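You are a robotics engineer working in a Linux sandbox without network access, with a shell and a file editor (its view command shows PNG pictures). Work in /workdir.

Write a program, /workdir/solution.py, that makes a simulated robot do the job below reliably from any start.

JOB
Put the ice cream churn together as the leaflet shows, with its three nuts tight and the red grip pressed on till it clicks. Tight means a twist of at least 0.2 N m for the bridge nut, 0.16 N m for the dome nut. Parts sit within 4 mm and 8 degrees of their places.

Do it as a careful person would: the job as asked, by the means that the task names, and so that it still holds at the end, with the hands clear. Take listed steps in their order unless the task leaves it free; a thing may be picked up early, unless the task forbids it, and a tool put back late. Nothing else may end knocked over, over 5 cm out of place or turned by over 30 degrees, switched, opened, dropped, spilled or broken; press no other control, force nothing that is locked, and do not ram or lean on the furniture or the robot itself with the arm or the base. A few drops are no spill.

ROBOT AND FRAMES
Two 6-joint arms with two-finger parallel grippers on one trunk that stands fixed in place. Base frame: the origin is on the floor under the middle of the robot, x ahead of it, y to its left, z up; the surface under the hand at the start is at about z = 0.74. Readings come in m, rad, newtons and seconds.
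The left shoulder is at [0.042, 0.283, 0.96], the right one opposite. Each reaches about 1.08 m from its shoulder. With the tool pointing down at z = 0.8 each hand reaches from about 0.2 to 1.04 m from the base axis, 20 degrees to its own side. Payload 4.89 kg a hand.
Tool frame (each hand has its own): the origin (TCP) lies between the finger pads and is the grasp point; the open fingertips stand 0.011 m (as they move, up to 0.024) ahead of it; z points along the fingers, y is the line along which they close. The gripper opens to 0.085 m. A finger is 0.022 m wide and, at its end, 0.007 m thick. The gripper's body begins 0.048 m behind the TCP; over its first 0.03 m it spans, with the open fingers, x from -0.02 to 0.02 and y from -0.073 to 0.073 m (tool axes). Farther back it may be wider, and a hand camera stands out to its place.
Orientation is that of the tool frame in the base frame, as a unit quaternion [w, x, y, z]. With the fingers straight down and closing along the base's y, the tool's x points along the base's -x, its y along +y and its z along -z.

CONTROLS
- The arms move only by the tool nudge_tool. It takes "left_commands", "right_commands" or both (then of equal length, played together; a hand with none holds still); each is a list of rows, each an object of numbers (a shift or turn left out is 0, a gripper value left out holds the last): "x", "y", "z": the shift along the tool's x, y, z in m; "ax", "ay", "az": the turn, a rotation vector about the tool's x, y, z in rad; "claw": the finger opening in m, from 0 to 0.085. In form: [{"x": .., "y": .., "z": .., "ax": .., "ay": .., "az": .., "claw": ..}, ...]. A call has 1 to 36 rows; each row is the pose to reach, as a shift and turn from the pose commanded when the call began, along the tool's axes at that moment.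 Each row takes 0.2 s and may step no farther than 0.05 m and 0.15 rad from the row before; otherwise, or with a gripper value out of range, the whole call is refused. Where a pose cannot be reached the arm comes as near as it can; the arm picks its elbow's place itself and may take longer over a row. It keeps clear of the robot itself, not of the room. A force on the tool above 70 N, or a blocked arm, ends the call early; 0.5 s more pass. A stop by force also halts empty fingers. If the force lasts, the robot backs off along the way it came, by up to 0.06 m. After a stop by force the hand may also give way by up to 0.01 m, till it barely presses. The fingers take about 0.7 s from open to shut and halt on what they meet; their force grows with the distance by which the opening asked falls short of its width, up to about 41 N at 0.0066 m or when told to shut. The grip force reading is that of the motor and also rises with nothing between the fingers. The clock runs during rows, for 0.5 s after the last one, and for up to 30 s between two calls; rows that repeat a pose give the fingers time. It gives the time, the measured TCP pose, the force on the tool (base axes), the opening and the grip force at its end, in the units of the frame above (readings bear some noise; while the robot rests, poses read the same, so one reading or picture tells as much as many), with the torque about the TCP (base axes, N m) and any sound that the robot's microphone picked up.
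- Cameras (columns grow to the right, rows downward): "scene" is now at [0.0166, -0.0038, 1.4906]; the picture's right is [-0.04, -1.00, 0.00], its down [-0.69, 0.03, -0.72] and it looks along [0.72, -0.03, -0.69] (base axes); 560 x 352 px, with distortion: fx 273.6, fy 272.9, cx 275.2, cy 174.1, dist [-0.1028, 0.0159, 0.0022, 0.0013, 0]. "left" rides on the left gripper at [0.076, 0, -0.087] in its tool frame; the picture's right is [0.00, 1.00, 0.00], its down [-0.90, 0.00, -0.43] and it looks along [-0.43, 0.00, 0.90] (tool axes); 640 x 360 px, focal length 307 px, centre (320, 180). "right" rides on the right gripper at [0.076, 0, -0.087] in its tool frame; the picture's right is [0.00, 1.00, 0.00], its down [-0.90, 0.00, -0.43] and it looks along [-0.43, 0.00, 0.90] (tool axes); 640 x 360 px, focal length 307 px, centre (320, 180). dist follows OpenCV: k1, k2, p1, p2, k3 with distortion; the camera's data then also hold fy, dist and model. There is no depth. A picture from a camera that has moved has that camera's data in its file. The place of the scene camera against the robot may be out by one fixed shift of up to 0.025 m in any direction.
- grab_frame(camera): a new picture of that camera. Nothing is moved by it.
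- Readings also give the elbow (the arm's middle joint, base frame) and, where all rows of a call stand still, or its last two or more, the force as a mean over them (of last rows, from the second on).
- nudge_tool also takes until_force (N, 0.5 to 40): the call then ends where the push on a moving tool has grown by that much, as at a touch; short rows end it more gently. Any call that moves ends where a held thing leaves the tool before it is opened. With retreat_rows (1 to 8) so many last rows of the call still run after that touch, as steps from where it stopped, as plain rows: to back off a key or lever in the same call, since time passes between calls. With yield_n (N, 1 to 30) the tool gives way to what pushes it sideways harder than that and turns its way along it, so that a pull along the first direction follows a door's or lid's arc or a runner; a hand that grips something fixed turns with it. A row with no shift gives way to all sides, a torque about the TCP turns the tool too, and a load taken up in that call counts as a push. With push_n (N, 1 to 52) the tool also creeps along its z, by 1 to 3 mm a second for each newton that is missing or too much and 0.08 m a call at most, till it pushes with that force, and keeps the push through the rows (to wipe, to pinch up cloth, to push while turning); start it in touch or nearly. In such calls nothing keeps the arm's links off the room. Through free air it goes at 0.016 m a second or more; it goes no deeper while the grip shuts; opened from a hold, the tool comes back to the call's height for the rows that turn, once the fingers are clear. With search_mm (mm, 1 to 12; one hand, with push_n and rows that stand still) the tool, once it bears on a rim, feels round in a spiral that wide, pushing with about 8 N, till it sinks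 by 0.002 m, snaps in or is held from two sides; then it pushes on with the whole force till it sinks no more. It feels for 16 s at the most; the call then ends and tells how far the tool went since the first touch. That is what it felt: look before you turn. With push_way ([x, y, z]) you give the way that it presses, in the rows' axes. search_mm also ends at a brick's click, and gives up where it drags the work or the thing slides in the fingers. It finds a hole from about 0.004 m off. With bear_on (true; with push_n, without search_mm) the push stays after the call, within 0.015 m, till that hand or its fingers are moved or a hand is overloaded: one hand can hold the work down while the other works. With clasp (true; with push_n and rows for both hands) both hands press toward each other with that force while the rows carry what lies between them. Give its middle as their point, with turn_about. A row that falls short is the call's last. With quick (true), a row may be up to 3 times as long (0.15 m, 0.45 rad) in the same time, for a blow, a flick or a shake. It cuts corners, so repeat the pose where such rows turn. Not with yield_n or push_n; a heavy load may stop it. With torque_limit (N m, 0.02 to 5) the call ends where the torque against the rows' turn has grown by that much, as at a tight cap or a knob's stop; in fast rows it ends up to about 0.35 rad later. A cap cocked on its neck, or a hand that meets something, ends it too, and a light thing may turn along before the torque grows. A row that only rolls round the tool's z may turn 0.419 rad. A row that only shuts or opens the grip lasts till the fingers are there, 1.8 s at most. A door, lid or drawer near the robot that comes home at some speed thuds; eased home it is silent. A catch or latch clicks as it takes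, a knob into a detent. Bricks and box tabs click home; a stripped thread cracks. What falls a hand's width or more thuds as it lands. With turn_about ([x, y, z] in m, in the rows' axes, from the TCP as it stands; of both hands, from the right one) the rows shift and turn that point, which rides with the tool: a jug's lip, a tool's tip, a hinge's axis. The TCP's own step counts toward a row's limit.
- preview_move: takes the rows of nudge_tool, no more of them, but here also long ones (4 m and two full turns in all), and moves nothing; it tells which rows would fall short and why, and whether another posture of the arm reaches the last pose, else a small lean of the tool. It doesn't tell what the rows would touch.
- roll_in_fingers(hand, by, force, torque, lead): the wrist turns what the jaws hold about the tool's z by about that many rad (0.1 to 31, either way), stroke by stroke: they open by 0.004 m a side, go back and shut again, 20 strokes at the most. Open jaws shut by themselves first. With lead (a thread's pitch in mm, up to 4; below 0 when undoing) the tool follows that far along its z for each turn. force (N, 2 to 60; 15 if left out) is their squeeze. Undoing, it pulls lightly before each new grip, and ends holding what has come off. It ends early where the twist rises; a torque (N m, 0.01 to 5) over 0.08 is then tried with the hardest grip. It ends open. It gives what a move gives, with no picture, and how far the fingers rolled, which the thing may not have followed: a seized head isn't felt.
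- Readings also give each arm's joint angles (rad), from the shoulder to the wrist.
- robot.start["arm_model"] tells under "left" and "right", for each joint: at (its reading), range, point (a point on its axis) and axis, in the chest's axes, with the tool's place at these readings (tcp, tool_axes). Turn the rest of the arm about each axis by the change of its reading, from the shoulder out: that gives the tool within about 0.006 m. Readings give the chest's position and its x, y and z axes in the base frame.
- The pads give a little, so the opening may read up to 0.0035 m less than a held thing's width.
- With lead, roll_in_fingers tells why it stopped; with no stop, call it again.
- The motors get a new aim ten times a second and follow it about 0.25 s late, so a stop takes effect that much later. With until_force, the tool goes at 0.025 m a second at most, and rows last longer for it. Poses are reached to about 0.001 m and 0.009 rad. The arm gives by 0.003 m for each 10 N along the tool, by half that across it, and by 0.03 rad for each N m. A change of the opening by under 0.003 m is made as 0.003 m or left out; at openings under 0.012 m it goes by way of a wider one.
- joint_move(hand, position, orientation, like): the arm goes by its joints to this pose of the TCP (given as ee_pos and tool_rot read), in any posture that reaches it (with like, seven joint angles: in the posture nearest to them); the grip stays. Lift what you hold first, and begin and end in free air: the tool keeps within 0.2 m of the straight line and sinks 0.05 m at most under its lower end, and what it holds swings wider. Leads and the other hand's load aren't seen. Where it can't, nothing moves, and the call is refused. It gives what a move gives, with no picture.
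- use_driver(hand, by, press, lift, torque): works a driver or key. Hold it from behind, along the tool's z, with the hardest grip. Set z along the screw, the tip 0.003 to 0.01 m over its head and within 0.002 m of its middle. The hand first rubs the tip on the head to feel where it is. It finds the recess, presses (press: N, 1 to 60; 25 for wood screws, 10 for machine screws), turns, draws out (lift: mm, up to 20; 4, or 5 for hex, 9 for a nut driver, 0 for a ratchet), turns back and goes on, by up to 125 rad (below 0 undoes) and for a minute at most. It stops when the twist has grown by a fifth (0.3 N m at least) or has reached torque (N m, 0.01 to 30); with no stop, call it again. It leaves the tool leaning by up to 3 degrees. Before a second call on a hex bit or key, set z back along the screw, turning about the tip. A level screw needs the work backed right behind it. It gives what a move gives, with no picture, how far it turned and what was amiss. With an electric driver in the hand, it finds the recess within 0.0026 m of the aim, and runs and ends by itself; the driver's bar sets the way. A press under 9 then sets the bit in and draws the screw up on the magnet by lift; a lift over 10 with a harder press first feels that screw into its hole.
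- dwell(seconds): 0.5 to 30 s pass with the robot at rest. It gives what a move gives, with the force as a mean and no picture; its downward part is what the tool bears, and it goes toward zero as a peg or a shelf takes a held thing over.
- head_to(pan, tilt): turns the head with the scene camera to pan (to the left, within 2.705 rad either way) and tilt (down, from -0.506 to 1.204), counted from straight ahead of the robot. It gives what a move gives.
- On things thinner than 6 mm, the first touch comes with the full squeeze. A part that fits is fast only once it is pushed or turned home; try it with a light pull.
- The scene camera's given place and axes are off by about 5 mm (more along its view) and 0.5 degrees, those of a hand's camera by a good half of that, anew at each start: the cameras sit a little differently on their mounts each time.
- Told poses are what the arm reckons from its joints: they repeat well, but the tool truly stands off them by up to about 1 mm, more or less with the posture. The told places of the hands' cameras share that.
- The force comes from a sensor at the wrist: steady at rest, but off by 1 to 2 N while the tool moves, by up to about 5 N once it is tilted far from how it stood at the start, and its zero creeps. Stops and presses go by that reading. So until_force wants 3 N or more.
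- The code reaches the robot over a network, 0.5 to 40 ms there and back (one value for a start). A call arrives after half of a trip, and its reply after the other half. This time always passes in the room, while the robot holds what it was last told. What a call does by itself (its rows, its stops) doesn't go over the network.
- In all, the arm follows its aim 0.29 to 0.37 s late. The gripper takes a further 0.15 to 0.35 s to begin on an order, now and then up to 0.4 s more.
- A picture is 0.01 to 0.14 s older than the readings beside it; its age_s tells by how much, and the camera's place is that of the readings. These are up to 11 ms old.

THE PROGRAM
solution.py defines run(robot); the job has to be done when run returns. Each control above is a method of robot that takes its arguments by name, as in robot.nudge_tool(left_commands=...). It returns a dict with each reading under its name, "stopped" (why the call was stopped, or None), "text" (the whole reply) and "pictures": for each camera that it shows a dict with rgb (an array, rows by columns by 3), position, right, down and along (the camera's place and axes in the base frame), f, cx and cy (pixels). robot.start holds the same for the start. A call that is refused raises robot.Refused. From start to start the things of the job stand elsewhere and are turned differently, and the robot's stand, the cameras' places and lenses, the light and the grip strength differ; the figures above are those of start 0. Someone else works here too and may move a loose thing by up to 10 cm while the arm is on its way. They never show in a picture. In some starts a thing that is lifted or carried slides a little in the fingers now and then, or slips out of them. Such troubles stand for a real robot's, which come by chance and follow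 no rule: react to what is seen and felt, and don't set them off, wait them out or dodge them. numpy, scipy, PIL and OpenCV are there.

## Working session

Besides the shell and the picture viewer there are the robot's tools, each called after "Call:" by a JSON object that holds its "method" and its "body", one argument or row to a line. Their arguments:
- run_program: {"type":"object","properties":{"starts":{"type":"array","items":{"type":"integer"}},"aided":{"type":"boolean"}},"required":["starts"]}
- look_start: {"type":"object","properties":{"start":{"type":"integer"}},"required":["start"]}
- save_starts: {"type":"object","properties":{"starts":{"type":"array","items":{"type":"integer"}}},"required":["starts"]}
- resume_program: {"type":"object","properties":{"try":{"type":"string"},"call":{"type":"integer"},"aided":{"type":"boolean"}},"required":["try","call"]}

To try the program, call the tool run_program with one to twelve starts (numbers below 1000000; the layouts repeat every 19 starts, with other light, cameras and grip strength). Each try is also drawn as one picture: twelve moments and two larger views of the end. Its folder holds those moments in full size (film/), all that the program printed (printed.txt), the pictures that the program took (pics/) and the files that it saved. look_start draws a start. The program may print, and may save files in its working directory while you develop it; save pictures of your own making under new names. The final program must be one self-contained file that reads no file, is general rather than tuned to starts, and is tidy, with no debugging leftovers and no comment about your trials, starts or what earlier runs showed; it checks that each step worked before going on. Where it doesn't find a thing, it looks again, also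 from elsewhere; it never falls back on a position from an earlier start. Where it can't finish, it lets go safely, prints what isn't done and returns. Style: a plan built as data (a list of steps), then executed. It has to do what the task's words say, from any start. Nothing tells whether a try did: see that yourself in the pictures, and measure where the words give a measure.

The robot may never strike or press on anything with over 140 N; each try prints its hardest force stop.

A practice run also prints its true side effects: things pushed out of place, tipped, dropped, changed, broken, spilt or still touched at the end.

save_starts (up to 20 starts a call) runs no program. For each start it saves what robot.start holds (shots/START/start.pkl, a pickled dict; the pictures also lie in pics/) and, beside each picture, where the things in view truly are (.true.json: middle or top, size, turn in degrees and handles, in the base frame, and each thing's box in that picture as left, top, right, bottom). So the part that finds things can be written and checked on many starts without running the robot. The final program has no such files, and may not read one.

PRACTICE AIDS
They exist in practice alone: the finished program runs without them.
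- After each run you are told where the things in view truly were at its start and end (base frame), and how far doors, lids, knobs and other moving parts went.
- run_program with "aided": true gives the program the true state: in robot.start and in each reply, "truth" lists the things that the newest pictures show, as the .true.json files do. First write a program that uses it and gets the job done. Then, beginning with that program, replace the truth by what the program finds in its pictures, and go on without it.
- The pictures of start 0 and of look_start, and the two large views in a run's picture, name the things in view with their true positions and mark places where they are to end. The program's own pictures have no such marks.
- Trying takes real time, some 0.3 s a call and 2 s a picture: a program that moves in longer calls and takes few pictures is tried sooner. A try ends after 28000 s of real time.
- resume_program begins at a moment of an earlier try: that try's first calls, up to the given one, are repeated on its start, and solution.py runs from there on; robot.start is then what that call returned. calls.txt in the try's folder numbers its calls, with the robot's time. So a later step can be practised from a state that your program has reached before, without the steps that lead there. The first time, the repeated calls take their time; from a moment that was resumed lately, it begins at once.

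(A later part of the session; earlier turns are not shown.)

```bash
cd /workdir; cat src/10_geometry.py src/20_solids.py src/25_parts.py
```

```text
# ----------------------------------------------------------------------------- poses

X, Y, Z = np.eye(3)


def unit(v):
    v = np.asarray(v, float)
    return v / np.maximum(np.linalg.norm(v, axis=-1, keepdims=True), 1e-12)


def pose(p=(0, 0, 0), R=None):
    T = np.eye(4)
    T[:3, 3] = p
    if R is not None:
        T[:3, :3] = R
    return T


def shift(x=0.0, y=0.0, z=0.0):
    return pose((x, y, z))


def turn(axis, angle=1.0):
    return pose(R=Rotation.from_rotvec(np.asarray(axis, float) * angle).as_matrix())


def frame(p, z, x):
    """The pose at p whose z axis is z and whose x axis comes nearest to x."""
    z = unit(z)
    y = unit(np.cross(z, x))
    return pose(p, np.column_stack([np.cross(y, z), y, z]))


def inverse(T):
    return pose(-T[:3, :3].T @ T[:3, 3], T[:3, :3].T)


def carry(T, points):
    return np.asarray(points) @ T[:3, :3].T + T[:3, 3]


def moved(T, by):
    return pose(T[:3, 3] + by, T[:3, :3])


def rotvec(T):
    return Rotation.from_matrix(T[:3, :3]).as_rotvec()


def blend(A, B, share):
    R = A[:3, :3] @ turn(rotvec(inverse(A) @ B), share)[:3, :3]
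    return pose(A[:3, 3] + share * (B[:3, 3] - A[:3, 3]), R)


def apart(A, B):
    """Distance and angle between two poses."""
    return np.linalg.norm(A[:3, 3] - B[:3, 3]), np.linalg.norm(rotvec(inverse(A) @ B))


def angle_between(a, b):
    return float(np.arccos(np.clip(np.dot(unit(a), unit(b)), -1, 1)))


def lean(T):
    return angle_between(T[:3, 2], Z)


def heading(T):
    return float(np.arctan2(T[1, 0], T[0, 0]))


def wrap(angle, period=2 * np.pi):
    return (angle + period / 2) % period - period / 2


def level(angle):
    return np.array([np.cos(angle), np.sin(angle), 0.0])


def first(pair):
    return pair[0]


# ----------------------------------------------------------------------------- solids

MM = 1e-3
EDGE_STEP = 1.0 * MM
CREASE = np.cos(np.radians(38))


def circle(radius, x=0.0, y=0.0, corners=24):
    a = np.arange(corners) * 2 * np.pi / corners
    return np.column_stack([x + radius * np.cos(a), y + radius * np.sin(a)])


def rectangle(length, width, x=0.0, y=0.0):
    return np.array([(-1, -1), (1, -1), (1, 1), (-1, 1)]) * (length / 2, width / 2) + (x, y)


def rounded(length, width, radius):
    corner = circle(radius, length / 2 - radius, width / 2 - radius, 12)[:4]
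    half = np.vstack([corner, corner[::-1] * (-1, 1)])
    return np.vstack([half, -half])


def outward(corners):
    along = unit(np.roll(corners, -1, 0) - corners)
    return np.column_stack([along[:, 1], -along[:, 0]])


def polygon_distance(corners, normals, sides, points):
    """Signed distance of plane points from a polygon, taken from the given sides."""
    a, run = corners[sides], (np.roll(corners, -1, 0) - corners)[sides]
    rel = points[:, None] - a
    share = np.clip((rel * run).sum(-1) / (run * run).sum(-1), 0, 1)
    gap = np.linalg.norm(rel - share[..., None] * run, axis=-1)
    side = (rel * normals[sides]).sum(-1)
    nearest = np.argmin(gap - 1e-4 * np.abs(side), axis=1)
    rows = np.arange(len(points))
    return np.where(side[rows, nearest] < 0, -1, 1) * gap[rows, nearest]


class Solid:
    """A rigid piece. Each of its edges is (start, end, normal of one face, normal of the other)."""

    def __init__(self, edges, paint, at):
        self.paint = paint
        self.at = np.eye(4) if at is None else at
        self.back = inverse(self.at)
        samples = []
        for start, end, one, other in edges:
            count = max(1, round(np.linalg.norm(end - start) / EDGE_STEP))
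            points = start + np.outer((np.arange(count) + 0.5) / count, end - start)
            samples.append(np.hstack([points, np.tile(np.r_[unit(end - start), one, other], (count, 1))]))
        self.samples = np.vstack(samples).reshape(-1, 4, 3) @ self.at[:3, :3].T
        self.samples[:, 0] += self.at[:3, 3]
        self.centre = (self.samples[:, 0].min(0) + self.samples[:, 0].max(0)) / 2
        self.radius = np.linalg.norm(self.samples[:, 0] - self.centre, axis=1).max() + EDGE_STEP


class Round(Solid):
    """A turned piece, from its section: (radius, height) in mm, counter-clockwise."""

    def __init__(self, section, paint=None, at=None):
        self.corners = np.array(section, float) * MM
        self.normals = outward(self.corners)
        self.ends = np.roll(self.corners, -1, 0)
        self.sides = np.flatnonzero(self.corners[:, 0] + self.ends[:, 0] > 0)
        count = int(np.clip(np.sqrt(self.corners[:, 0].max() / MM) * 9, 24, 64))
        spokes = circle(1, corners=count)
        faces = unit(spokes + np.roll(spokes, -1, 0))

        def spun(pair, spoke):
            return np.array([*(pair[0] * spoke), pair[1]])

        edges = []
        for i, (corner, normal) in enumerate(zip(self.corners, self.normals)):
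            if corner[0] > 0:
                edges += [(spun(corner, spokes[k - 1]), spun(corner, spokes[k]), spun(normal, faces[k - 1]),
                           spun(self.normals[i - 1], faces[k - 1])) for k in range(count)]
            if i in self.sides and normal[0] > 0.2:
                edges += [(spun(corner, spokes[k]), spun(self.ends[i], spokes[k]), spun(normal, faces[k - 1]),
                           spun(normal, faces[k])) for k in range(count)]
        super().__init__(edges, paint, at)

    def distance(self, points):
        p = carry(self.back, points)
        flat = np.column_stack([np.hypot(p[:, 0], p[:, 1]), p[:, 2]])
        return polygon_distance(self.corners, self.normals, self.sides, flat)

    def depth(self, eye, rays):
        o, d = carry(self.back, eye), rays @ self.back[:3, :3].T
        start, run, n = self.corners[self.sides], (self.ends - self.corners)[self.sides], self.normals[self.sides]
        k = (n * start).sum(1) - n[:, 1] * o[2]
        dz = d[:, 2:] * n[:, 1]
        a = (d[:, :2] ** 2).sum(1)[:, None] * n[:, 0] ** 2 - dz ** 2
        b = (d[:, :2] @ o[:2])[:, None] * n[:, 0] ** 2 + k * dz
        c = (o[:2] @ o[:2]) * n[:, 0] ** 2 - k ** 2
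        best = np.full(len(d), np.inf)
        with np.errstate(invalid="ignore", divide="ignore"):
            root = np.sqrt(b * b - a * c + 1e-15)
            for t in ((-b - root) / a, (-b + root) / a):
                dr = np.hypot(o[0] + t * d[:, :1], o[1] + t * d[:, 1:2]) - start[:, 0]
                dh = o[2] + t * d[:, 2:] - start[:, 1]
                share = (dr * run[:, 0] + dh * run[:, 1]) / (run * run).sum(1)
                on = (t > 0) & (share >= 0) & (share <= 1) & (np.abs(dr * n[:, 0] + dh * n[:, 1]) < 1e-4)
                best = np.minimum(best, np.where(on, t, np.inf).min(1))
        return best


class Block(Solid):
    """A convex outline (mm, counter-clockwise) drawn out from one height to another, with through holes."""

    def __init__(self, outline, low, high, paint=None, at=None, holes=(), end_edges=True):
        self.corners = np.array(outline, float) * MM
        self.normals = outward(self.corners)
        self.low, self.high = low * MM, high * MM
        edges = []
        for k, loop in enumerate([self.corners] + [np.array(hole)[::-1] * MM for hole in holes]):
            walls = np.column_stack([outward(loop), np.zeros(len(loop))])
            for i in range(len(loop)):
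                for height, face in ((self.low, -Z), (self.high, Z)) * end_edges:
                    edges.append((np.r_[loop[i - 1], height], np.r_[loop[i], height], face, walls[i - 1]))
                if k == 0:
                    edges.append((np.r_[loop[i], self.low], np.r_[loop[i], self.high], walls[i - 1], walls[i]))
        super().__init__(edges, paint, at)

    def distance(self, points):
        p = carry(self.back, points)
        side = polygon_distance(self.corners, self.normals, slice(None), p[:, :2])
        end = np.maximum(self.low - p[:, 2], p[:, 2] - self.high)
        return np.hypot(np.maximum(side, 0), np.maximum(end, 0)) + np.minimum(np.maximum(side, end), 0)

    def depth(self, eye, rays):
        o, d = carry(self.back, eye), rays @ self.back[:3, :3].T
        room = np.r_[((self.corners - o[:2]) * self.normals).sum(1), self.high - o[2], o[2] - self.low]
        rate = np.column_stack([d[:, :2] @ self.normals.T, d[:, 2], -d[:, 2]])
        t = room / np.where(np.abs(rate) < 1e-9, 1e-9, rate)
        enter = np.where(rate < -1e-9, t, -np.inf).max(1)
        leave = np.where(rate < -1e-9, np.inf, t).min(1)
        return np.where((enter < leave) & (enter > 0), enter, np.inf)


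def rod(radius, low, high, paint=None, at=None):
    return Round([(0, low), (radius, low), (radius, high), (0, high)], paint, at)


def depth_of(solids, eye, rays):
    """How far each ray runs from the eye till it meets one of the solids."""
    best = np.full(len(rays), np.inf)
    for solid in solids:
        to = solid.centre - eye
        near = np.flatnonzero(to @ to - (rays @ to) ** 2 < solid.radius ** 2)
        if len(near):
            best[near] = np.minimum(best[near], solid.depth(eye, rays[near]))
    return best


class Shape:
    """Solids that move as one. Those given as bulk hide and hinder, but their edges are not looked for."""

    def __init__(self, solids, bulk=()):
        self.solids = list(solids) + list(bulk)
        self.samples = np.vstack([s.samples for s in solids])
        self.paints = np.concatenate([np.full(len(s.samples), s.paint or "", "U8") for s in solids])
        self.sharp = (self.samples[:, 2] * self.samples[:, 3]).sum(1) < CREASE
        self.points = np.vstack([s.samples[:, 0] for s in self.solids])
        self.centre = (self.points.min(0) + self.points.max(0)) / 2
        self.radius = np.linalg.norm(self.points - self.centre, axis=1).max()
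        cells = np.round(self.points / max(2.5 * MM, self.radius / 9)).astype(int)
        self.skin = self.points[np.unique(cells, axis=0, return_index=True)[1]]

    def distance(self, points, within=0.03):
        """Signed distance of points from the shape; exact where it is less than `within`."""
        best = np.full(len(points), within)
        for solid in self.solids:
            near = np.flatnonzero(((points - solid.centre) ** 2).sum(1) < (solid.radius + within) ** 2)
            if len(near):
                best[near] = np.minimum(best[near], solid.distance(points[near]))
        return best

    def edges(self, eye, spacing):
        """Edge points seen from the eye: place, direction, way out of the shape, paint, whether on its outline."""
        to_eye = eye - self.samples[:, 0]
        front = (self.samples[:, 2:] * to_eye[:, None]).sum(-1) > 0
        rim = front[:, 0] != front[:, 1]
        rows = np.flatnonzero(rim | (self.sharp & front[:, 0]))
        seen_length = np.linalg.norm(np.cross(self.samples[rows, 1], unit(to_eye[rows])), axis=1) * EDGE_STEP
        rows = rows[np.diff(np.floor(np.cumsum(seen_length) / spacing), prepend=0) > 0]
        points, along = self.samples[rows, 0], self.samples[rows, 1]
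        out = unit(self.samples[rows, 2] + self.samples[rows, 3])
        probe = points + 0.6 * MM * out - eye
        reach = np.linalg.norm(probe, axis=1)
        met = depth_of(self.solids, eye, probe / reach[:, None])
        keep = met > reach
        return points[keep], along[keep], out[keep], self.paints[rows][keep], (rim[rows] & np.isinf(met))[keep]


# ----------------------------------------------------------------------------- the churn's parts (mm; z up as fitted)

TABLE, BOARD = 0.74, 0.748
TABLE_WIDTH, TABLE_DEPTH, LEAFLET_SLOPE = 1.2, 0.85, np.radians(64)
POST_SPAN, POST_TOP, TUB_FLOOR, POCKET_RADIUS, CRANK_THROW, SHAFT_TOP = 103, 140, 14, 60, 55, 176.5


def pocket_place(k, height=0.0):
    return turn(Z, np.pi / 4 + k * np.pi / 2) @ shift(0, POCKET_RADIUS * MM, height * MM)


def tub_shape():
    solids = [Round([(0, 0), (89.2, 0), (92, 85), (81.8, 85), (79, TUB_FLOOR), (0, TUB_FLOOR)])]
    for x in (-POST_SPAN, POST_SPAN):
        solids += [Block(rectangle(23.2, 22.4, x), 25, POST_TOP, "green"), rod(2.7, POST_TOP, 161, at=shift(x * MM))]
    solids += [Block(rectangle(52, 26), TUB_FLOOR, 40, at=pocket_place(k), holes=[rectangle(45.8, 19.8)]) for k in range(4)]
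    solids += [Round([(43, TUB_FLOOR), (46, TUB_FLOOR), (46, 20), (43, 20)])]
    return Shape(solids)


def dasher_shape():
    upright = [turn(Z, a) @ turn(X, np.pi / 2) for a in (0, np.pi / 2)]
    paddles = [Block(rectangle(*size), -2, 2, "white", at) for at in upright
               for size in ((72, 10, 0, 20.5), (72, 10, 0, 78), (9, 47.5, 31.5, 49.25), (9, 47.5, -31.5, 49.25))]
    return Shape(paddles + [rod(5, 0, 157), Block(rectangle(6.8, 6.8), 157, 167.3), rod(2.5, 167.3, SHAFT_TOP)])


def crank_shape():
    side = [(-65.2, -5), (-63.5, -8.5), (-60, -10), (7, -12.6), (11.2, -11), (12.9, -7.5)]
    plate = Block(side + [(x, -y) for x, y in side[::-1]], 0, 11.6, "green", holes=[rectangle(7.8, 7.8)])
    return Shape([plate, rod(3.2, 11.6, 33, at=shift(-CRANK_THROW * MM))])


def pack_shape(long=43.8, thin=17.8, high=94.8, radius=4.5):
    sizes, blocks = np.array([long, thin, high]), []
    for axes in (np.roll(np.eye(3), k, 1) for k in range(3)):
        a, b, c = sizes @ axes
        blocks.append(Block(rounded(a, b, radius), radius - c / 2, c / 2 - radius, "blue", pose((0, 0, high / 2 * MM), axes),
                            end_edges=False))
    return Shape(blocks)


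SHAPES = {
    "leaflet": Shape([Block(rectangle(6, 420), 0, 2, "white")],
                     [Block(rectangle(316, 440, 158), -3, 0, at=turn(Y, -LEAFLET_SLOPE))]),
    "board": Shape([Block(rectangle(320, 290), 0, 8)]),
    "racks": Shape([Block(rectangle(6, 40, x, y), 8, 24) for x in (44, 72, 114, 142) for y in (27, 115)]
                   + [Block(rectangle(40, 8, -128, y), 8, 16) for y in (-65, 65)]),
    "holders": Shape([Round([(5.5, 8), (12, 8), (12, 22), (5.5, 22)], at=shift(0.108, 0.1)),
                      rod(4.5, 8, 18, at=shift(-0.015, 0.1))]),
    "tub": tub_shape(),
    "can": Shape([Round([(0, 0), (40.3, 0), (42.1, 2), (42.1, 100), (40.4, 100), (40.4, 4), (10.5, 4), (10.5, 13),
                         (5.8, 13), (5.8, 4), (0, 4)])]),
    "pack": pack_shape(),
    "dasher": dasher_shape(),
    "ring": Shape([Round([(42.7, 0), (46.9, 0), (46.9, 12), (38.5, 12), (38.5, 9), (42.7, 9)], "orange")]),
    "lid": Shape([Round([(5.5, 0), (37, 0), (37, 6.5), (45, 6.5), (45, 9), (13.7, 9), (13.7, 24.3), (5.5, 24.3)], "white")]),
    "bridge": Shape([Block(rectangle(233.6, 33.7), 0, 9.8, "green",
                           holes=[circle(8.4), circle(3.8, POST_SPAN), circle(3.8, -POST_SPAN)])]),
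    "nut": Shape([Round([(3.1, 0), (7, 0), (7, 7), (13.6, 7), (13.6, 17.8), (3.1, 17.8)], "dark")]),
    "bush": Shape([Round([(5.5, 0), (7.7, 0), (7.7, 8), (12.7, 8), (12.7, 20), (5.5, 20)], "brass")]),
    "spacer": Shape([Round([(5.4, 0), (10.5, 0), (10.5, 10.8), (5.4, 10.8)], "green")]),
    "crank": crank_shape(),
    "dome": Shape([Round([(3, 0), (11.7, 0), (11.7, 9.5), (11.4, 9.5), (10.2, 14), (6.3, 18), (0, 19.8), (0, 10), (3, 10)],
                         "brass")]),
    "grip": Shape([Round([(3.8, 0), (10.9, 0), (10.9, 18), (11.8, 33.7), (9, 39.6), (0, 39.6), (0, 24), (3.8, 24)], "red")]),
}
```

```bash
cd /workdir; cat src/30_arm.py src/40_vision.py
```

```text
# ----------------------------------------------------------------------------- the robot's own body

SIDE = {"left": 1, "right": -1}
UPPER_ARM, FOREARM, WRIST_SIDE, WRIST_OUT, HAND_LENGTH = 0.425, 0.392, 0.134, 0.1, 0.242
JOINT_LOW = np.array([-2.9, -1.6, 0.25, -1.1, 0.22, -3.0])
JOINT_HIGH = np.array([2.9, 1.9, 2.75, 4.7, 2.9, 3.0])
WIDE_OPEN = 0.085


def shoulder(side):
    return np.array([0.06, 0.42 * SIDE[side], 0.96])


def joints_for(side, tools):
    """Joint angles (elbow up) for tool poses; NaN where a pose is out of reach."""
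    s, tools = SIDE[side], np.asarray(tools)
    x, z = tools[..., :3, 0], tools[..., :3, 2]
    c = tools[..., :3, 3] - HAND_LENGTH * z - shoulder(side)
    with np.errstate(invalid="ignore"):
        pan = np.arctan2(c[..., 1], c[..., 0]) + s * np.arcsin(WRIST_SIDE / np.hypot(c[..., 0], c[..., 1]))
        out = np.stack([np.cos(pan), np.sin(pan), 0 * pan], -1)
        across = np.cross(Z, out)
        link = unit(np.cross(z, across))
        w = c - WRIST_OUT * link
        r, h = (w * out).sum(-1), w[..., 2]
        elbow = np.arccos((r * r + h * h - UPPER_ARM ** 2 - FOREARM ** 2) / (2 * UPPER_ARM * FOREARM))
        lift = np.arctan2(r, h) - np.arctan2(FOREARM * np.sin(elbow), UPPER_ARM + FOREARM * np.cos(elbow))
        pitch = lift + elbow - np.arctan2(-link[..., 2], (link * out).sum(-1))
        yaw = np.arccos(np.clip(-s * (z * across).sum(-1), -1, 1))
        roll = -s * np.arctan2((np.cross(x, link) * z).sum(-1), -(x * link).sum(-1))
        q = np.stack([-s * pan, lift, elbow, wrap(pitch - 1.8) + 1.8, yaw, roll], -1)
        within = ((q >= JOINT_LOW) & (q <= JOINT_HIGH)).all(-1)
    return np.where(within[..., None], q, np.nan)


def arm_chain(side, q):
    """Shoulder, elbow and wrist points of an arm, its inward direction and its tool pose."""
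    s, out = SIDE[side], level(-SIDE[side] * q[0])
    inward = -s * np.cross(Z, out)
    elbow = shoulder(side) + UPPER_ARM * (np.sin(q[1]) * out + np.cos(q[1]) * Z)
    wrist1 = elbow + FOREARM * (np.sin(q[1] + q[2]) * out + np.cos(q[1] + q[2]) * Z)
    wrist2 = wrist1 + WRIST_SIDE * inward
    pitch = q[1] + q[2] - q[3]
    link = np.cos(pitch) * out - np.sin(pitch) * Z
    wrist3 = wrist2 + WRIST_OUT * link
    z = np.cos(q[4]) * inward - np.sin(q[4]) * (np.cos(pitch) * Z + np.sin(pitch) * out)
    tool = frame(wrist3 + HAND_LENGTH * z, z, -link) @ turn(Z, -s * q[5])
    return [shoulder(side), elbow, wrist1, wrist2, wrist3], inward, tool


def reachable(side, tools):
    return np.isfinite(joints_for(side, tools)).all(-1)


def tip_ahead(opening):
    """How far the fingertips stand ahead of the tool's origin: they swing forward as they shut."""
    swing = 0.0376 - (WIDE_OPEN - opening) / 2
    return np.sqrt(0.0571 ** 2 - swing ** 2) - 0.0322


def beads(start, end, radius, step):
    count = max(2, int(np.ceil(np.linalg.norm(np.subtract(end, start)) / step - 1e-6)) + 1)
    return np.column_stack([np.linspace(start, end, count), np.full(count, radius)])


def lattice(xs, ys, zs, radius):
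    return np.array([(x, y, z, radius) for x in xs for y in ys for z in zs], float)


def finger_joints(opening):
    """Pad face and tip, and the (y, z) of a finger's two lower pivots and its outer knuckle, in mm."""
    face, tip = opening / 2 / MM, tip_ahead(opening) / MM
    swing = np.radians(30 - 37 * opening / WIDE_OPEN)
    knuckle = (30.6 + 31 * np.cos(swing), -83 + 38 * np.sin(swing))
    return face, tip, (face + 7.5, tip - 46.5), (face + 25, tip - 51), knuckle


@functools.cache
def gripper_balls(opening_mm):
    """Balls (x, y, z, radius) that cover the gripper, with a little room round all but the fingers."""
    face, tip, inner, outer, knuckle = finger_joints(opening_mm * MM)
    finger = [lattice(np.linspace(-10, 10, 5), (face + 1, face + 6), tip - np.array([1, 5, 10, 17, 24, 31, 37]), 1),
              lattice((-6, 0, 6), [face + 11], tip - np.array([8, 14, 21, 28, 35]), 2)]
    for x in (-8, 8):
        finger += [beads((x, *inner), (x, *outer), 7.5, 9), beads((x, *outer), (x, *knuckle), 9, 10)]
    finger += [beads((x, *inner), (x, 12.7, -79), 7.5, 9) for x in (-12, 0, 12)]
    finger = np.vstack(finger)
    body = [lattice((-9, 0, 9), (-15, -5, 5, 15), [-56], 8), lattice([0], (-24, 0, 24), [-82], 24),
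            lattice((-24, 0, 24), (-16, 16), [-118], 19), beads((0, 0, -140), (0, 0, -200), 44, 20),
            lattice([-45], (-8, 8), (-94, -112), 17), lattice([81], (-4, 4), [-100], 22), lattice([55], [0], [-115], 14)]
    return np.vstack([finger, finger * (1, -1, 1, 1)] + body) * MM


@functools.cache
def finger_shape(opening_mm):
    """The fingers as far as they show in the hand's own camera; only the pads' edges are looked for."""
    face, tip, inner, outer, knuckle = finger_joints(opening_mm * MM)
    corner = circle(3, corners=12)[:4]
    outline = [(-11, tip - 37.5), (11, tip - 37.5), *(corner + (8, tip - 3)), *(corner[::-1] * (-1, 1) + (-8, tip - 3))]
    pads, links = [], []
    for at in (np.eye(4), turn(Z, np.pi)):
        pads += [Block(outline, face + a, face + b, at=at @ turn(X, np.pi / 2)) for a, b in ((0, 1.5), (1.5, 6.6))]
        links.append(Block(rectangle(13, 6, 0, face + 10), tip - 45, tip - 5, at=at))
        for a, b, width in ((inner, outer, 28), (outer, knuckle, 28), (inner, (12.7, -79), 39)):
            start, run = np.array([0, *a]), np.array([0, *b]) - (0, *a)
            links.append(Block(rectangle(width, 13), -6, np.linalg.norm(run) + 6, at=at @ frame(start * MM, run, X)))
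    return Shape(pads, links)


def arm_balls(side, q):
    """Balls that cover an arm from its elbow to its flange, with room to spare."""
    (_, elbow, wrist1, wrist2, wrist3), inward, tool = arm_chain(side, q)
    link, z = unit(wrist3 - wrist2), tool[:3, 2]
    return np.vstack([beads(elbow, elbow + 0.14 * inward, 0.07, 0.07), beads(elbow, wrist1, 0.052, 0.05),
                      beads(wrist1, wrist2, 0.06, 0.045), beads(wrist2 - 0.03 * link, wrist3, 0.058, 0.04),
                      beads(wrist3 - 0.03 * z, wrist3 + 0.02 * z, 0.056, 0.03)])


def placed(T, balls):
    return np.column_stack([carry(T, balls[:, :3]), balls[:, 3]])


# ----------------------------------------------------------------------------- pictures

EDGE_CONTRAST = 9.0
NOMINAL_MOUNT = pose((0.0764, 0, -0.0864), [[0, -0.90266, -0.43036], [1, 0, 0], [0, -0.43036, 0.90266]])


def ramp(value, zero, one):
    return np.clip((value - zero) / (one - zero), 0, 1)


# Each paint is told by how warm (red less blue), how tinted (green less the two) and how light a pixel is.
PAINTS = {
    "grey": lambda warm, tint, light: ramp(np.abs(warm), 0.27, 0.13) * ramp(light, 0.22, 0.35),
    "white": lambda warm, tint, light: ramp(np.abs(warm - 0.06), 0.27, 0.17) * ramp(light, 0.62, 0.8),
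    "green": lambda warm, tint, light: ramp(tint - 0.1 * warm, 0.05, 0.11) * ramp(warm, 0.2, 0.05),
    "blue": lambda warm, tint, light: ramp(warm, -0.15, -0.35) * ramp(tint, 0.13, 0.08),
    "orange": lambda warm, tint, light: ramp(0.12 * warm - tint, 0.06, 0.11) * ramp(tint, -0.23, -0.17) * ramp(warm, 0.1, 0.25),
    "red": lambda warm, tint, light: ramp(tint + 0.12 * np.maximum(warm, 0), -0.06, -0.12),
    "brass": lambda warm, tint, light: np.maximum(ramp(tint, 0.04, 0.1), ramp(warm + tint, 0.56, 0.68)) * ramp(warm, -0.05, 0.05),
    "dark": lambda warm, tint, light: ramp(light + 0.9 * warm, 0.52, 0.36) * ramp(np.abs(tint), 0.13, 0.08),
}


def nudged(T, step):
    """The pose T shifted by step[:3] and turned about its own origin by step[3:], in the outer axes."""
    return pose(T[:3, 3] + step[:3], turn(step[3:])[:3, :3] @ T[:3, :3])


def step_between(A, B):
    return np.r_[B[:3, 3] - A[:3, 3], rotvec(B @ inverse(A))]


def grain_of(image):
    """The run of an image's edges: at each pixel the doubled angle of its slope, as a vector of length 0 to 1."""
    across, down = (cv2.Sobel(image, cv2.CV_32F, *order, scale=1 / 8) for order in ((1, 0), (0, 1)))
    xx, yy, xy = ((a * b).sum(-1) for a, b in ((across, across), (down, down), (across, down)))
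    return np.dstack([xx - yy, 2 * xy]) / (xx + yy + EDGE_CONTRAST ** 2)[..., None]


def doubled(normals):
    return np.stack([normals[..., 0] ** 2 - normals[..., 1] ** 2, 2 * normals[..., 0] * normals[..., 1]], -1)


class Shot:
    """A picture with its camera's place. That of a hand's camera follows from the tool pose and the mount."""

    def __init__(self, picture, hand=None, opening=WIDE_OPEN):
        self.hand, self.opening, self.screens = hand, opening, []
        self.rgb = np.ascontiguousarray(np.asarray(picture["rgb"])[..., :3])
        self.focal, self.middle = picture["f"], np.array([picture["cx"], picture["cy"]]) - 0.5
        if "dist" in picture:
            lens, pinhole = (np.array([[self.focal, 0, self.middle[0]], [0, fy, self.middle[1]], [0, 0, 1]])
                             for fy in (picture["fy"], self.focal))
            self.rgb = cv2.undistort(self.rgb, lens, np.array(picture["dist"], float), None, pinhole)
        self.smooth = cv2.GaussianBlur(self.rgb.astype(np.float32), (0, 0), 0.7)
        axes = Rotation.from_matrix(np.column_stack([picture[k] for k in ("right", "down", "along")]))
        self.tool = pose(picture["position"], axes.as_matrix()) @ inverse(NOMINAL_MOUNT)
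        self.masks, self.grains = {}, {}

    @property
    def camera(self):
        return self.tool @ (self.hand.mount if self.hand else NOMINAL_MOUNT)

    def pixels(self, points):
        q = carry(inverse(self.camera), points)
        return q[..., :2] / np.maximum(q[..., 2:], 1e-3) * self.focal + self.middle

    def rays(self, pixels):
        flat = (np.asarray(pixels, float) - self.middle) / self.focal
        return unit(np.concatenate([flat, np.ones_like(flat[..., :1])], -1)) @ self.camera[:3, :3].T

    def on_level(self, pixels, height):
        eye, rays = self.camera[:3, 3], self.rays(pixels)
        return eye + rays * ((height - eye[2]) / np.minimum(rays[..., 2:], -1e-3))

    def plan(self, image, points):
        """One of this picture's images at a grid of points in space; zero where the picture doesn't show them."""
        pixels = self.pixels(points)
        shown = self.inside(pixels) * sample(self.clear_view(), pixels)
        values = sample(image, np.clip(pixels, -1, 2000))
        return values * (shown if values.ndim == 2 else shown[..., None]).astype(np.float32)

    def clear_view(self):
        """One where the picture shows the room, zero where it shows the fingers."""
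        if "clear" not in self.masks:
            self.masks["clear"] = np.ones(self.rgb.shape[:2], np.float32)
            for shape, T in self.fingers():
                self.masks["clear"] -= cv2.dilate(self.cover(shape, T), np.ones((7, 7)))
        return self.masks["clear"]

    def cover(self, shape, T):
        """The part of the picture that a shape covers, taking each of its solids as convex."""
        covered = np.zeros(self.rgb.shape[:2], np.float32)
        for solid in shape.solids:
            pixels = np.clip(self.pixels(carry(T, solid.samples[::3, 0])), -3000, 3000)
            cv2.fillConvexPoly(covered, cv2.convexHull(np.round(pixels * 8).astype(np.int32)), 1, shift=3)
        return covered

    def mask(self, paint):
        if paint not in self.masks:
            red, green, blue = np.moveaxis(self.smooth, -1, 0)
            light = np.maximum(np.maximum(red, green), blue)
            warm, tint = (red - blue) / (light + 20), (green - (red + blue) / 2) / (light + 20)
            self.masks[paint] = PAINTS[paint](warm, tint, light / 255).astype(np.float32)
        return self.masks[paint]

    def grain(self, blur):
        if blur not in self.grains:
            self.grains[blur] = cv2.GaussianBlur(grain_of(self.smooth), (0, 0), blur).astype(np.float16)
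        return self.grains[blur].astype(np.float32)

    def fingers(self):
        return [(finger_shape(round(self.opening / MM)), self.tool)] if self.hand else []

    def inside(self, pixels, border=3):
        height, width = self.rgb.shape[:2]
        return ((pixels >= border) & (pixels <= (width - 1 - border, height - 1 - border))).all(-1)

    def faces(self, shape, T):
        """Whether any of a shape may be in the picture."""
        depth = carry(inverse(self.camera), carry(T, shape.centre))[2]
        return depth > 0.02 and self.inside(self.pixels(carry(T, shape.centre)), -1.3 * shape.radius / depth * self.focal)

    def hidden(self, points, things):
        """Which points lie behind one of the things."""
        eye = self.camera[:3, 3]
        reach = np.linalg.norm(points - eye, axis=1)
        rays = (points - eye) / reach[:, None]
        met = np.full(len(points), np.inf)
        for shape, T in things:
            to = carry(T, shape.centre) - eye
            if len(rays) and to @ to - (rays @ to).max() ** 2 < shape.radius ** 2:
                met = np.minimum(met, depth_of(shape.solids, carry(inverse(T), eye), rays @ T[:3, :3]))
        return met < reach - 1.5 * MM


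def sample(image, pixels):
    """An image's values at an (n, m, 2) array of pixel places."""
    pixels = np.asarray(pixels, np.float32)
    return cv2.remap(image, pixels[..., 0], pixels[..., 1], cv2.INTER_LINEAR, borderMode=cv2.BORDER_REPLICATE)


class Match:
    """A shape's visible edge points in one picture, each with the picture's edges that lie near it."""

    def __init__(self, shot, shape, T, reach, others=(), spacing=3.0, strictness=0.75):
        self.shot = shot
        eye = carry(inverse(T), shot.camera[:3, 3])
        scale = np.linalg.norm(eye - shape.centre) / shot.focal
        points, along, out, paints, outline = shape.edges(eye, max(spacing * scale, shape.radius / 40))
        self.total = max(len(points), 1)
        world = carry(T, points)
        pixels = shot.pixels(world)
        keep = np.flatnonzero(shot.inside(pixels))
        keep = keep[~shot.hidden(world[keep], others)]
        self.points, self.pixels, paints, outline = points[keep], pixels[keep], paints[keep], outline[keep]
        self.outline = outline
        if not len(keep):
            return
        tangent = unit(shot.pixels(carry(T, self.points + MM * along[keep])) - self.pixels)
        self.normals = tangent[:, ::-1] * (1, -1)
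        away = shot.pixels(carry(T, self.points + MM * out[keep])) - self.pixels
        self.normals *= np.where((self.normals * away).sum(1) < 0, -1, 1)[:, None]

        steps = np.arange(-np.ceil(reach) - 2.5, np.ceil(reach) + 2.6, 0.5)
        line = self.pixels[:, None] + steps[:, None] * self.normals[:, None]
        one, other = (sample(shot.smooth, line + sign * tangent[:, None]) for sign in (-1, 1))
        colour = (one + other + sample(shot.smooth, line)) / 3
        rise = np.linalg.norm(colour[:, 2:] - colour[:, :-2], axis=-1)
        slant = np.linalg.norm(one - other, axis=-1)[:, 1:-1] / 2
        before, here, after = rise[:, 3:-5], rise[:, 4:-4], rise[:, 5:-3]
        peak = (here >= before) & (here > after)
        bend = np.minimum(before - 2 * here + after, -1e-6)
        self.offsets = steps[5:-5] + np.where(peak, 0.25 * (before - after) / bend, 0)
        straight = here ** 2 / (here ** 2 + 4 * slant[:, 4:-4] ** 2 + 1e-6)
        self.quality = peak * straight * here ** 2 / (here ** 2 + EDGE_CONTRAST ** 2)
        for paint in set(paints) - {""}:
            rows = paints == paint
            cover = sample(shot.mask(paint), line[rows])
            inner, outer = cover[:, 1:-9], cover[:, 9:-1]
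            fits = np.where(outline[rows, None], inner * (1 - 0.7 * outer), 0.8 * np.maximum(inner, outer))
            self.quality[rows] *= 1 - strictness * (1 - fits)

    def __len__(self):
        return len(self.points)

    def misses(self, T, sigma):
        """For each point, how far its likeliest edge lies from it at pose T, and how sure that edge is."""
        now = ((self.shot.pixels(carry(T, self.points)) - self.pixels) * self.normals).sum(1)
        gaps = self.offsets - now[:, None]
        weights = self.quality * np.exp(-0.5 * (gaps / sigma) ** 2)
        best = weights.argmax(1)[:, None]
        return np.take_along_axis(gaps, best, 1)[:, 0], np.take_along_axis(weights, best, 1)[:, 0]

    def equations(self, T, sigma):
        """Weighted rows for a step of the shape, the same for a step of the camera's mount, and their targets."""
        gaps, weights = self.misses(T, sigma)
        world, camera = carry(T, self.points), self.shot.camera
        q = carry(inverse(camera), world)
        pull = np.column_stack([self.normals, -(self.normals * q[:, :2]).sum(1) / q[:, 2]]) * self.shot.focal / q[:, 2:]
        pull = pull @ camera[:3, :3].T
        weights = np.sqrt(weights * min(1.0, 40 / len(self)))[:, None] / (0.35 + 0.15 * sigma)
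        by_shape = np.hstack([pull, np.cross(world - T[:3, 3], pull)])
        axes = self.shot.tool[:3, :3]
        by_mount = -np.hstack([pull @ axes, np.cross(world - camera[:3, 3], pull) @ axes])
        return by_shape * weights, by_mount * weights, gaps * weights[:, 0]

    def scan(self, poses, blur):
        """For each of many poses near the one matched, how well the picture's edges run along the shape's."""
        world = self.points @ poses[:, :3, :3].transpose(0, 2, 1) + poses[:, None, :3, 3]
        return (sample(self.shot.grain(blur), self.shot.pixels(world)) * doubled(self.normals)).sum((1, 2))


def stiffness(shifts, turns, axes=np.eye(3)):
    """The information matrix of a pose known to these spreads along and about the given axes."""
    both = np.kron(np.eye(2), axes)
    return both @ np.diag(np.r_[np.broadcast_to(shifts, 3), np.broadcast_to(turns, 3)] ** -2.0) @ both.T


def matches_for(shape, T, shots, reach, others=(), strictness=0.75):
    matches = [Match(shot, shape, T, reach, [*others, *shot.fingers(), *shot.screens], strictness=strictness)
               for shot in shots if shot.faces(shape, T)]
    return [m for m in matches if len(m) > 5]


def fit(shape, T, shots, prior, others=(), reaches=(8, 4, 2), anchor=None):
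    """Move a pose till the shape's edges lie on the pictures' edges. Returns the pose and the last matches."""
    anchor = T if anchor is None else anchor
    for reach in reaches:
        matches = matches_for(shape, T, shots, reach, others, 0.75 if reach > 1.9 else 0.3)
        for sigma in np.geomspace(reach * 0.8, reach * 0.4, 5):
            H, g = prior.copy(), prior @ step_between(T, anchor)
            for match in matches:
                rows, _, targets = match.equations(T, sigma)
                H, g = H + rows.T @ rows, g + rows.T @ targets
            T = nudged(T, np.linalg.solve(H, g))
    return T, matches


def agreement(matches, T, slack=1.0):
    """The share of the edge points that lie on a fitting edge of the pictures."""
    return float(sum(m.misses(T, slack)[1].sum() for m in matches) / (sum(len(m) for m in matches) + 15))


def centre_mount(hand, shots):
    """Shift a hand's camera till its picture of the finger pads matches."""
    for span, blur in ((13, 2.0), (3, 0.7)):
        along = np.linspace(-span, span, 13) * MM
        shifts = np.array([shift(x, y, z) for x in along for y in along for z in along])
        score = sum(Match(s, s.fingers()[0][0], s.tool, 1, spacing=4).scan(s.tool @ shifts, blur) for s in shots)
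        hand.mount = moved(hand.mount, -shifts[score.argmax(), :3, 3])


def calibrate(hand, shots, landmarks):
    """Fit how a camera sits on its hand, from the finger pads and from level things at known heights."""
    poses = [T for _, T in landmarks]
    size = 6 * (len(poses) + 1)
    for reach in (5, 3, 2, 1.5):
        pads = [Match(s, s.fingers()[0][0], s.tool, min(reach, 3)) for s in shots if s.opening > 0.08]
        seen = [matches_for(shape, T, shots, reach) for (shape, _), T in zip(landmarks, poses)]
        for sigma in np.geomspace(reach * 0.7, reach * 0.4, 4):
            H, g = np.zeros((size, size)), np.zeros(size)
            H[:6, :6] = stiffness(0.004, 0.006)
            g[:6] = H[:6, :6] @ step_between(hand.mount, NOMINAL_MOUNT)
            for match in pads:
                _, rows, targets = match.equations(match.shot.tool, min(sigma, 1.2))
                H[:6, :6] += rows.T @ rows
                g[:6] += rows.T @ targets
            for i, (matches, T) in enumerate(zip(seen, poses)):
                own, prior = np.arange(6) + 6 * (i + 1), stiffness((0.01, 0.01, 0.0004), (0.0005, 0.0005, 0.05))
                H[np.ix_(own, own)] += prior
                g[own] += prior @ step_between(T, landmarks[i][1])
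                for match in matches:
                    by_shape, by_mount, targets = match.equations(T, sigma)
                    rows, both = np.hstack([by_mount, by_shape]), np.r_[:6, own]
                    H[np.ix_(both, both)] += rows.T @ rows
                    g[both] += rows.T @ targets
            steps = np.linalg.solve(H, g).reshape(-1, 6)
            hand.mount = nudged(hand.mount, steps[0])
            poses = [nudged(T, step) for T, step in zip(poses, steps[1:])]
```

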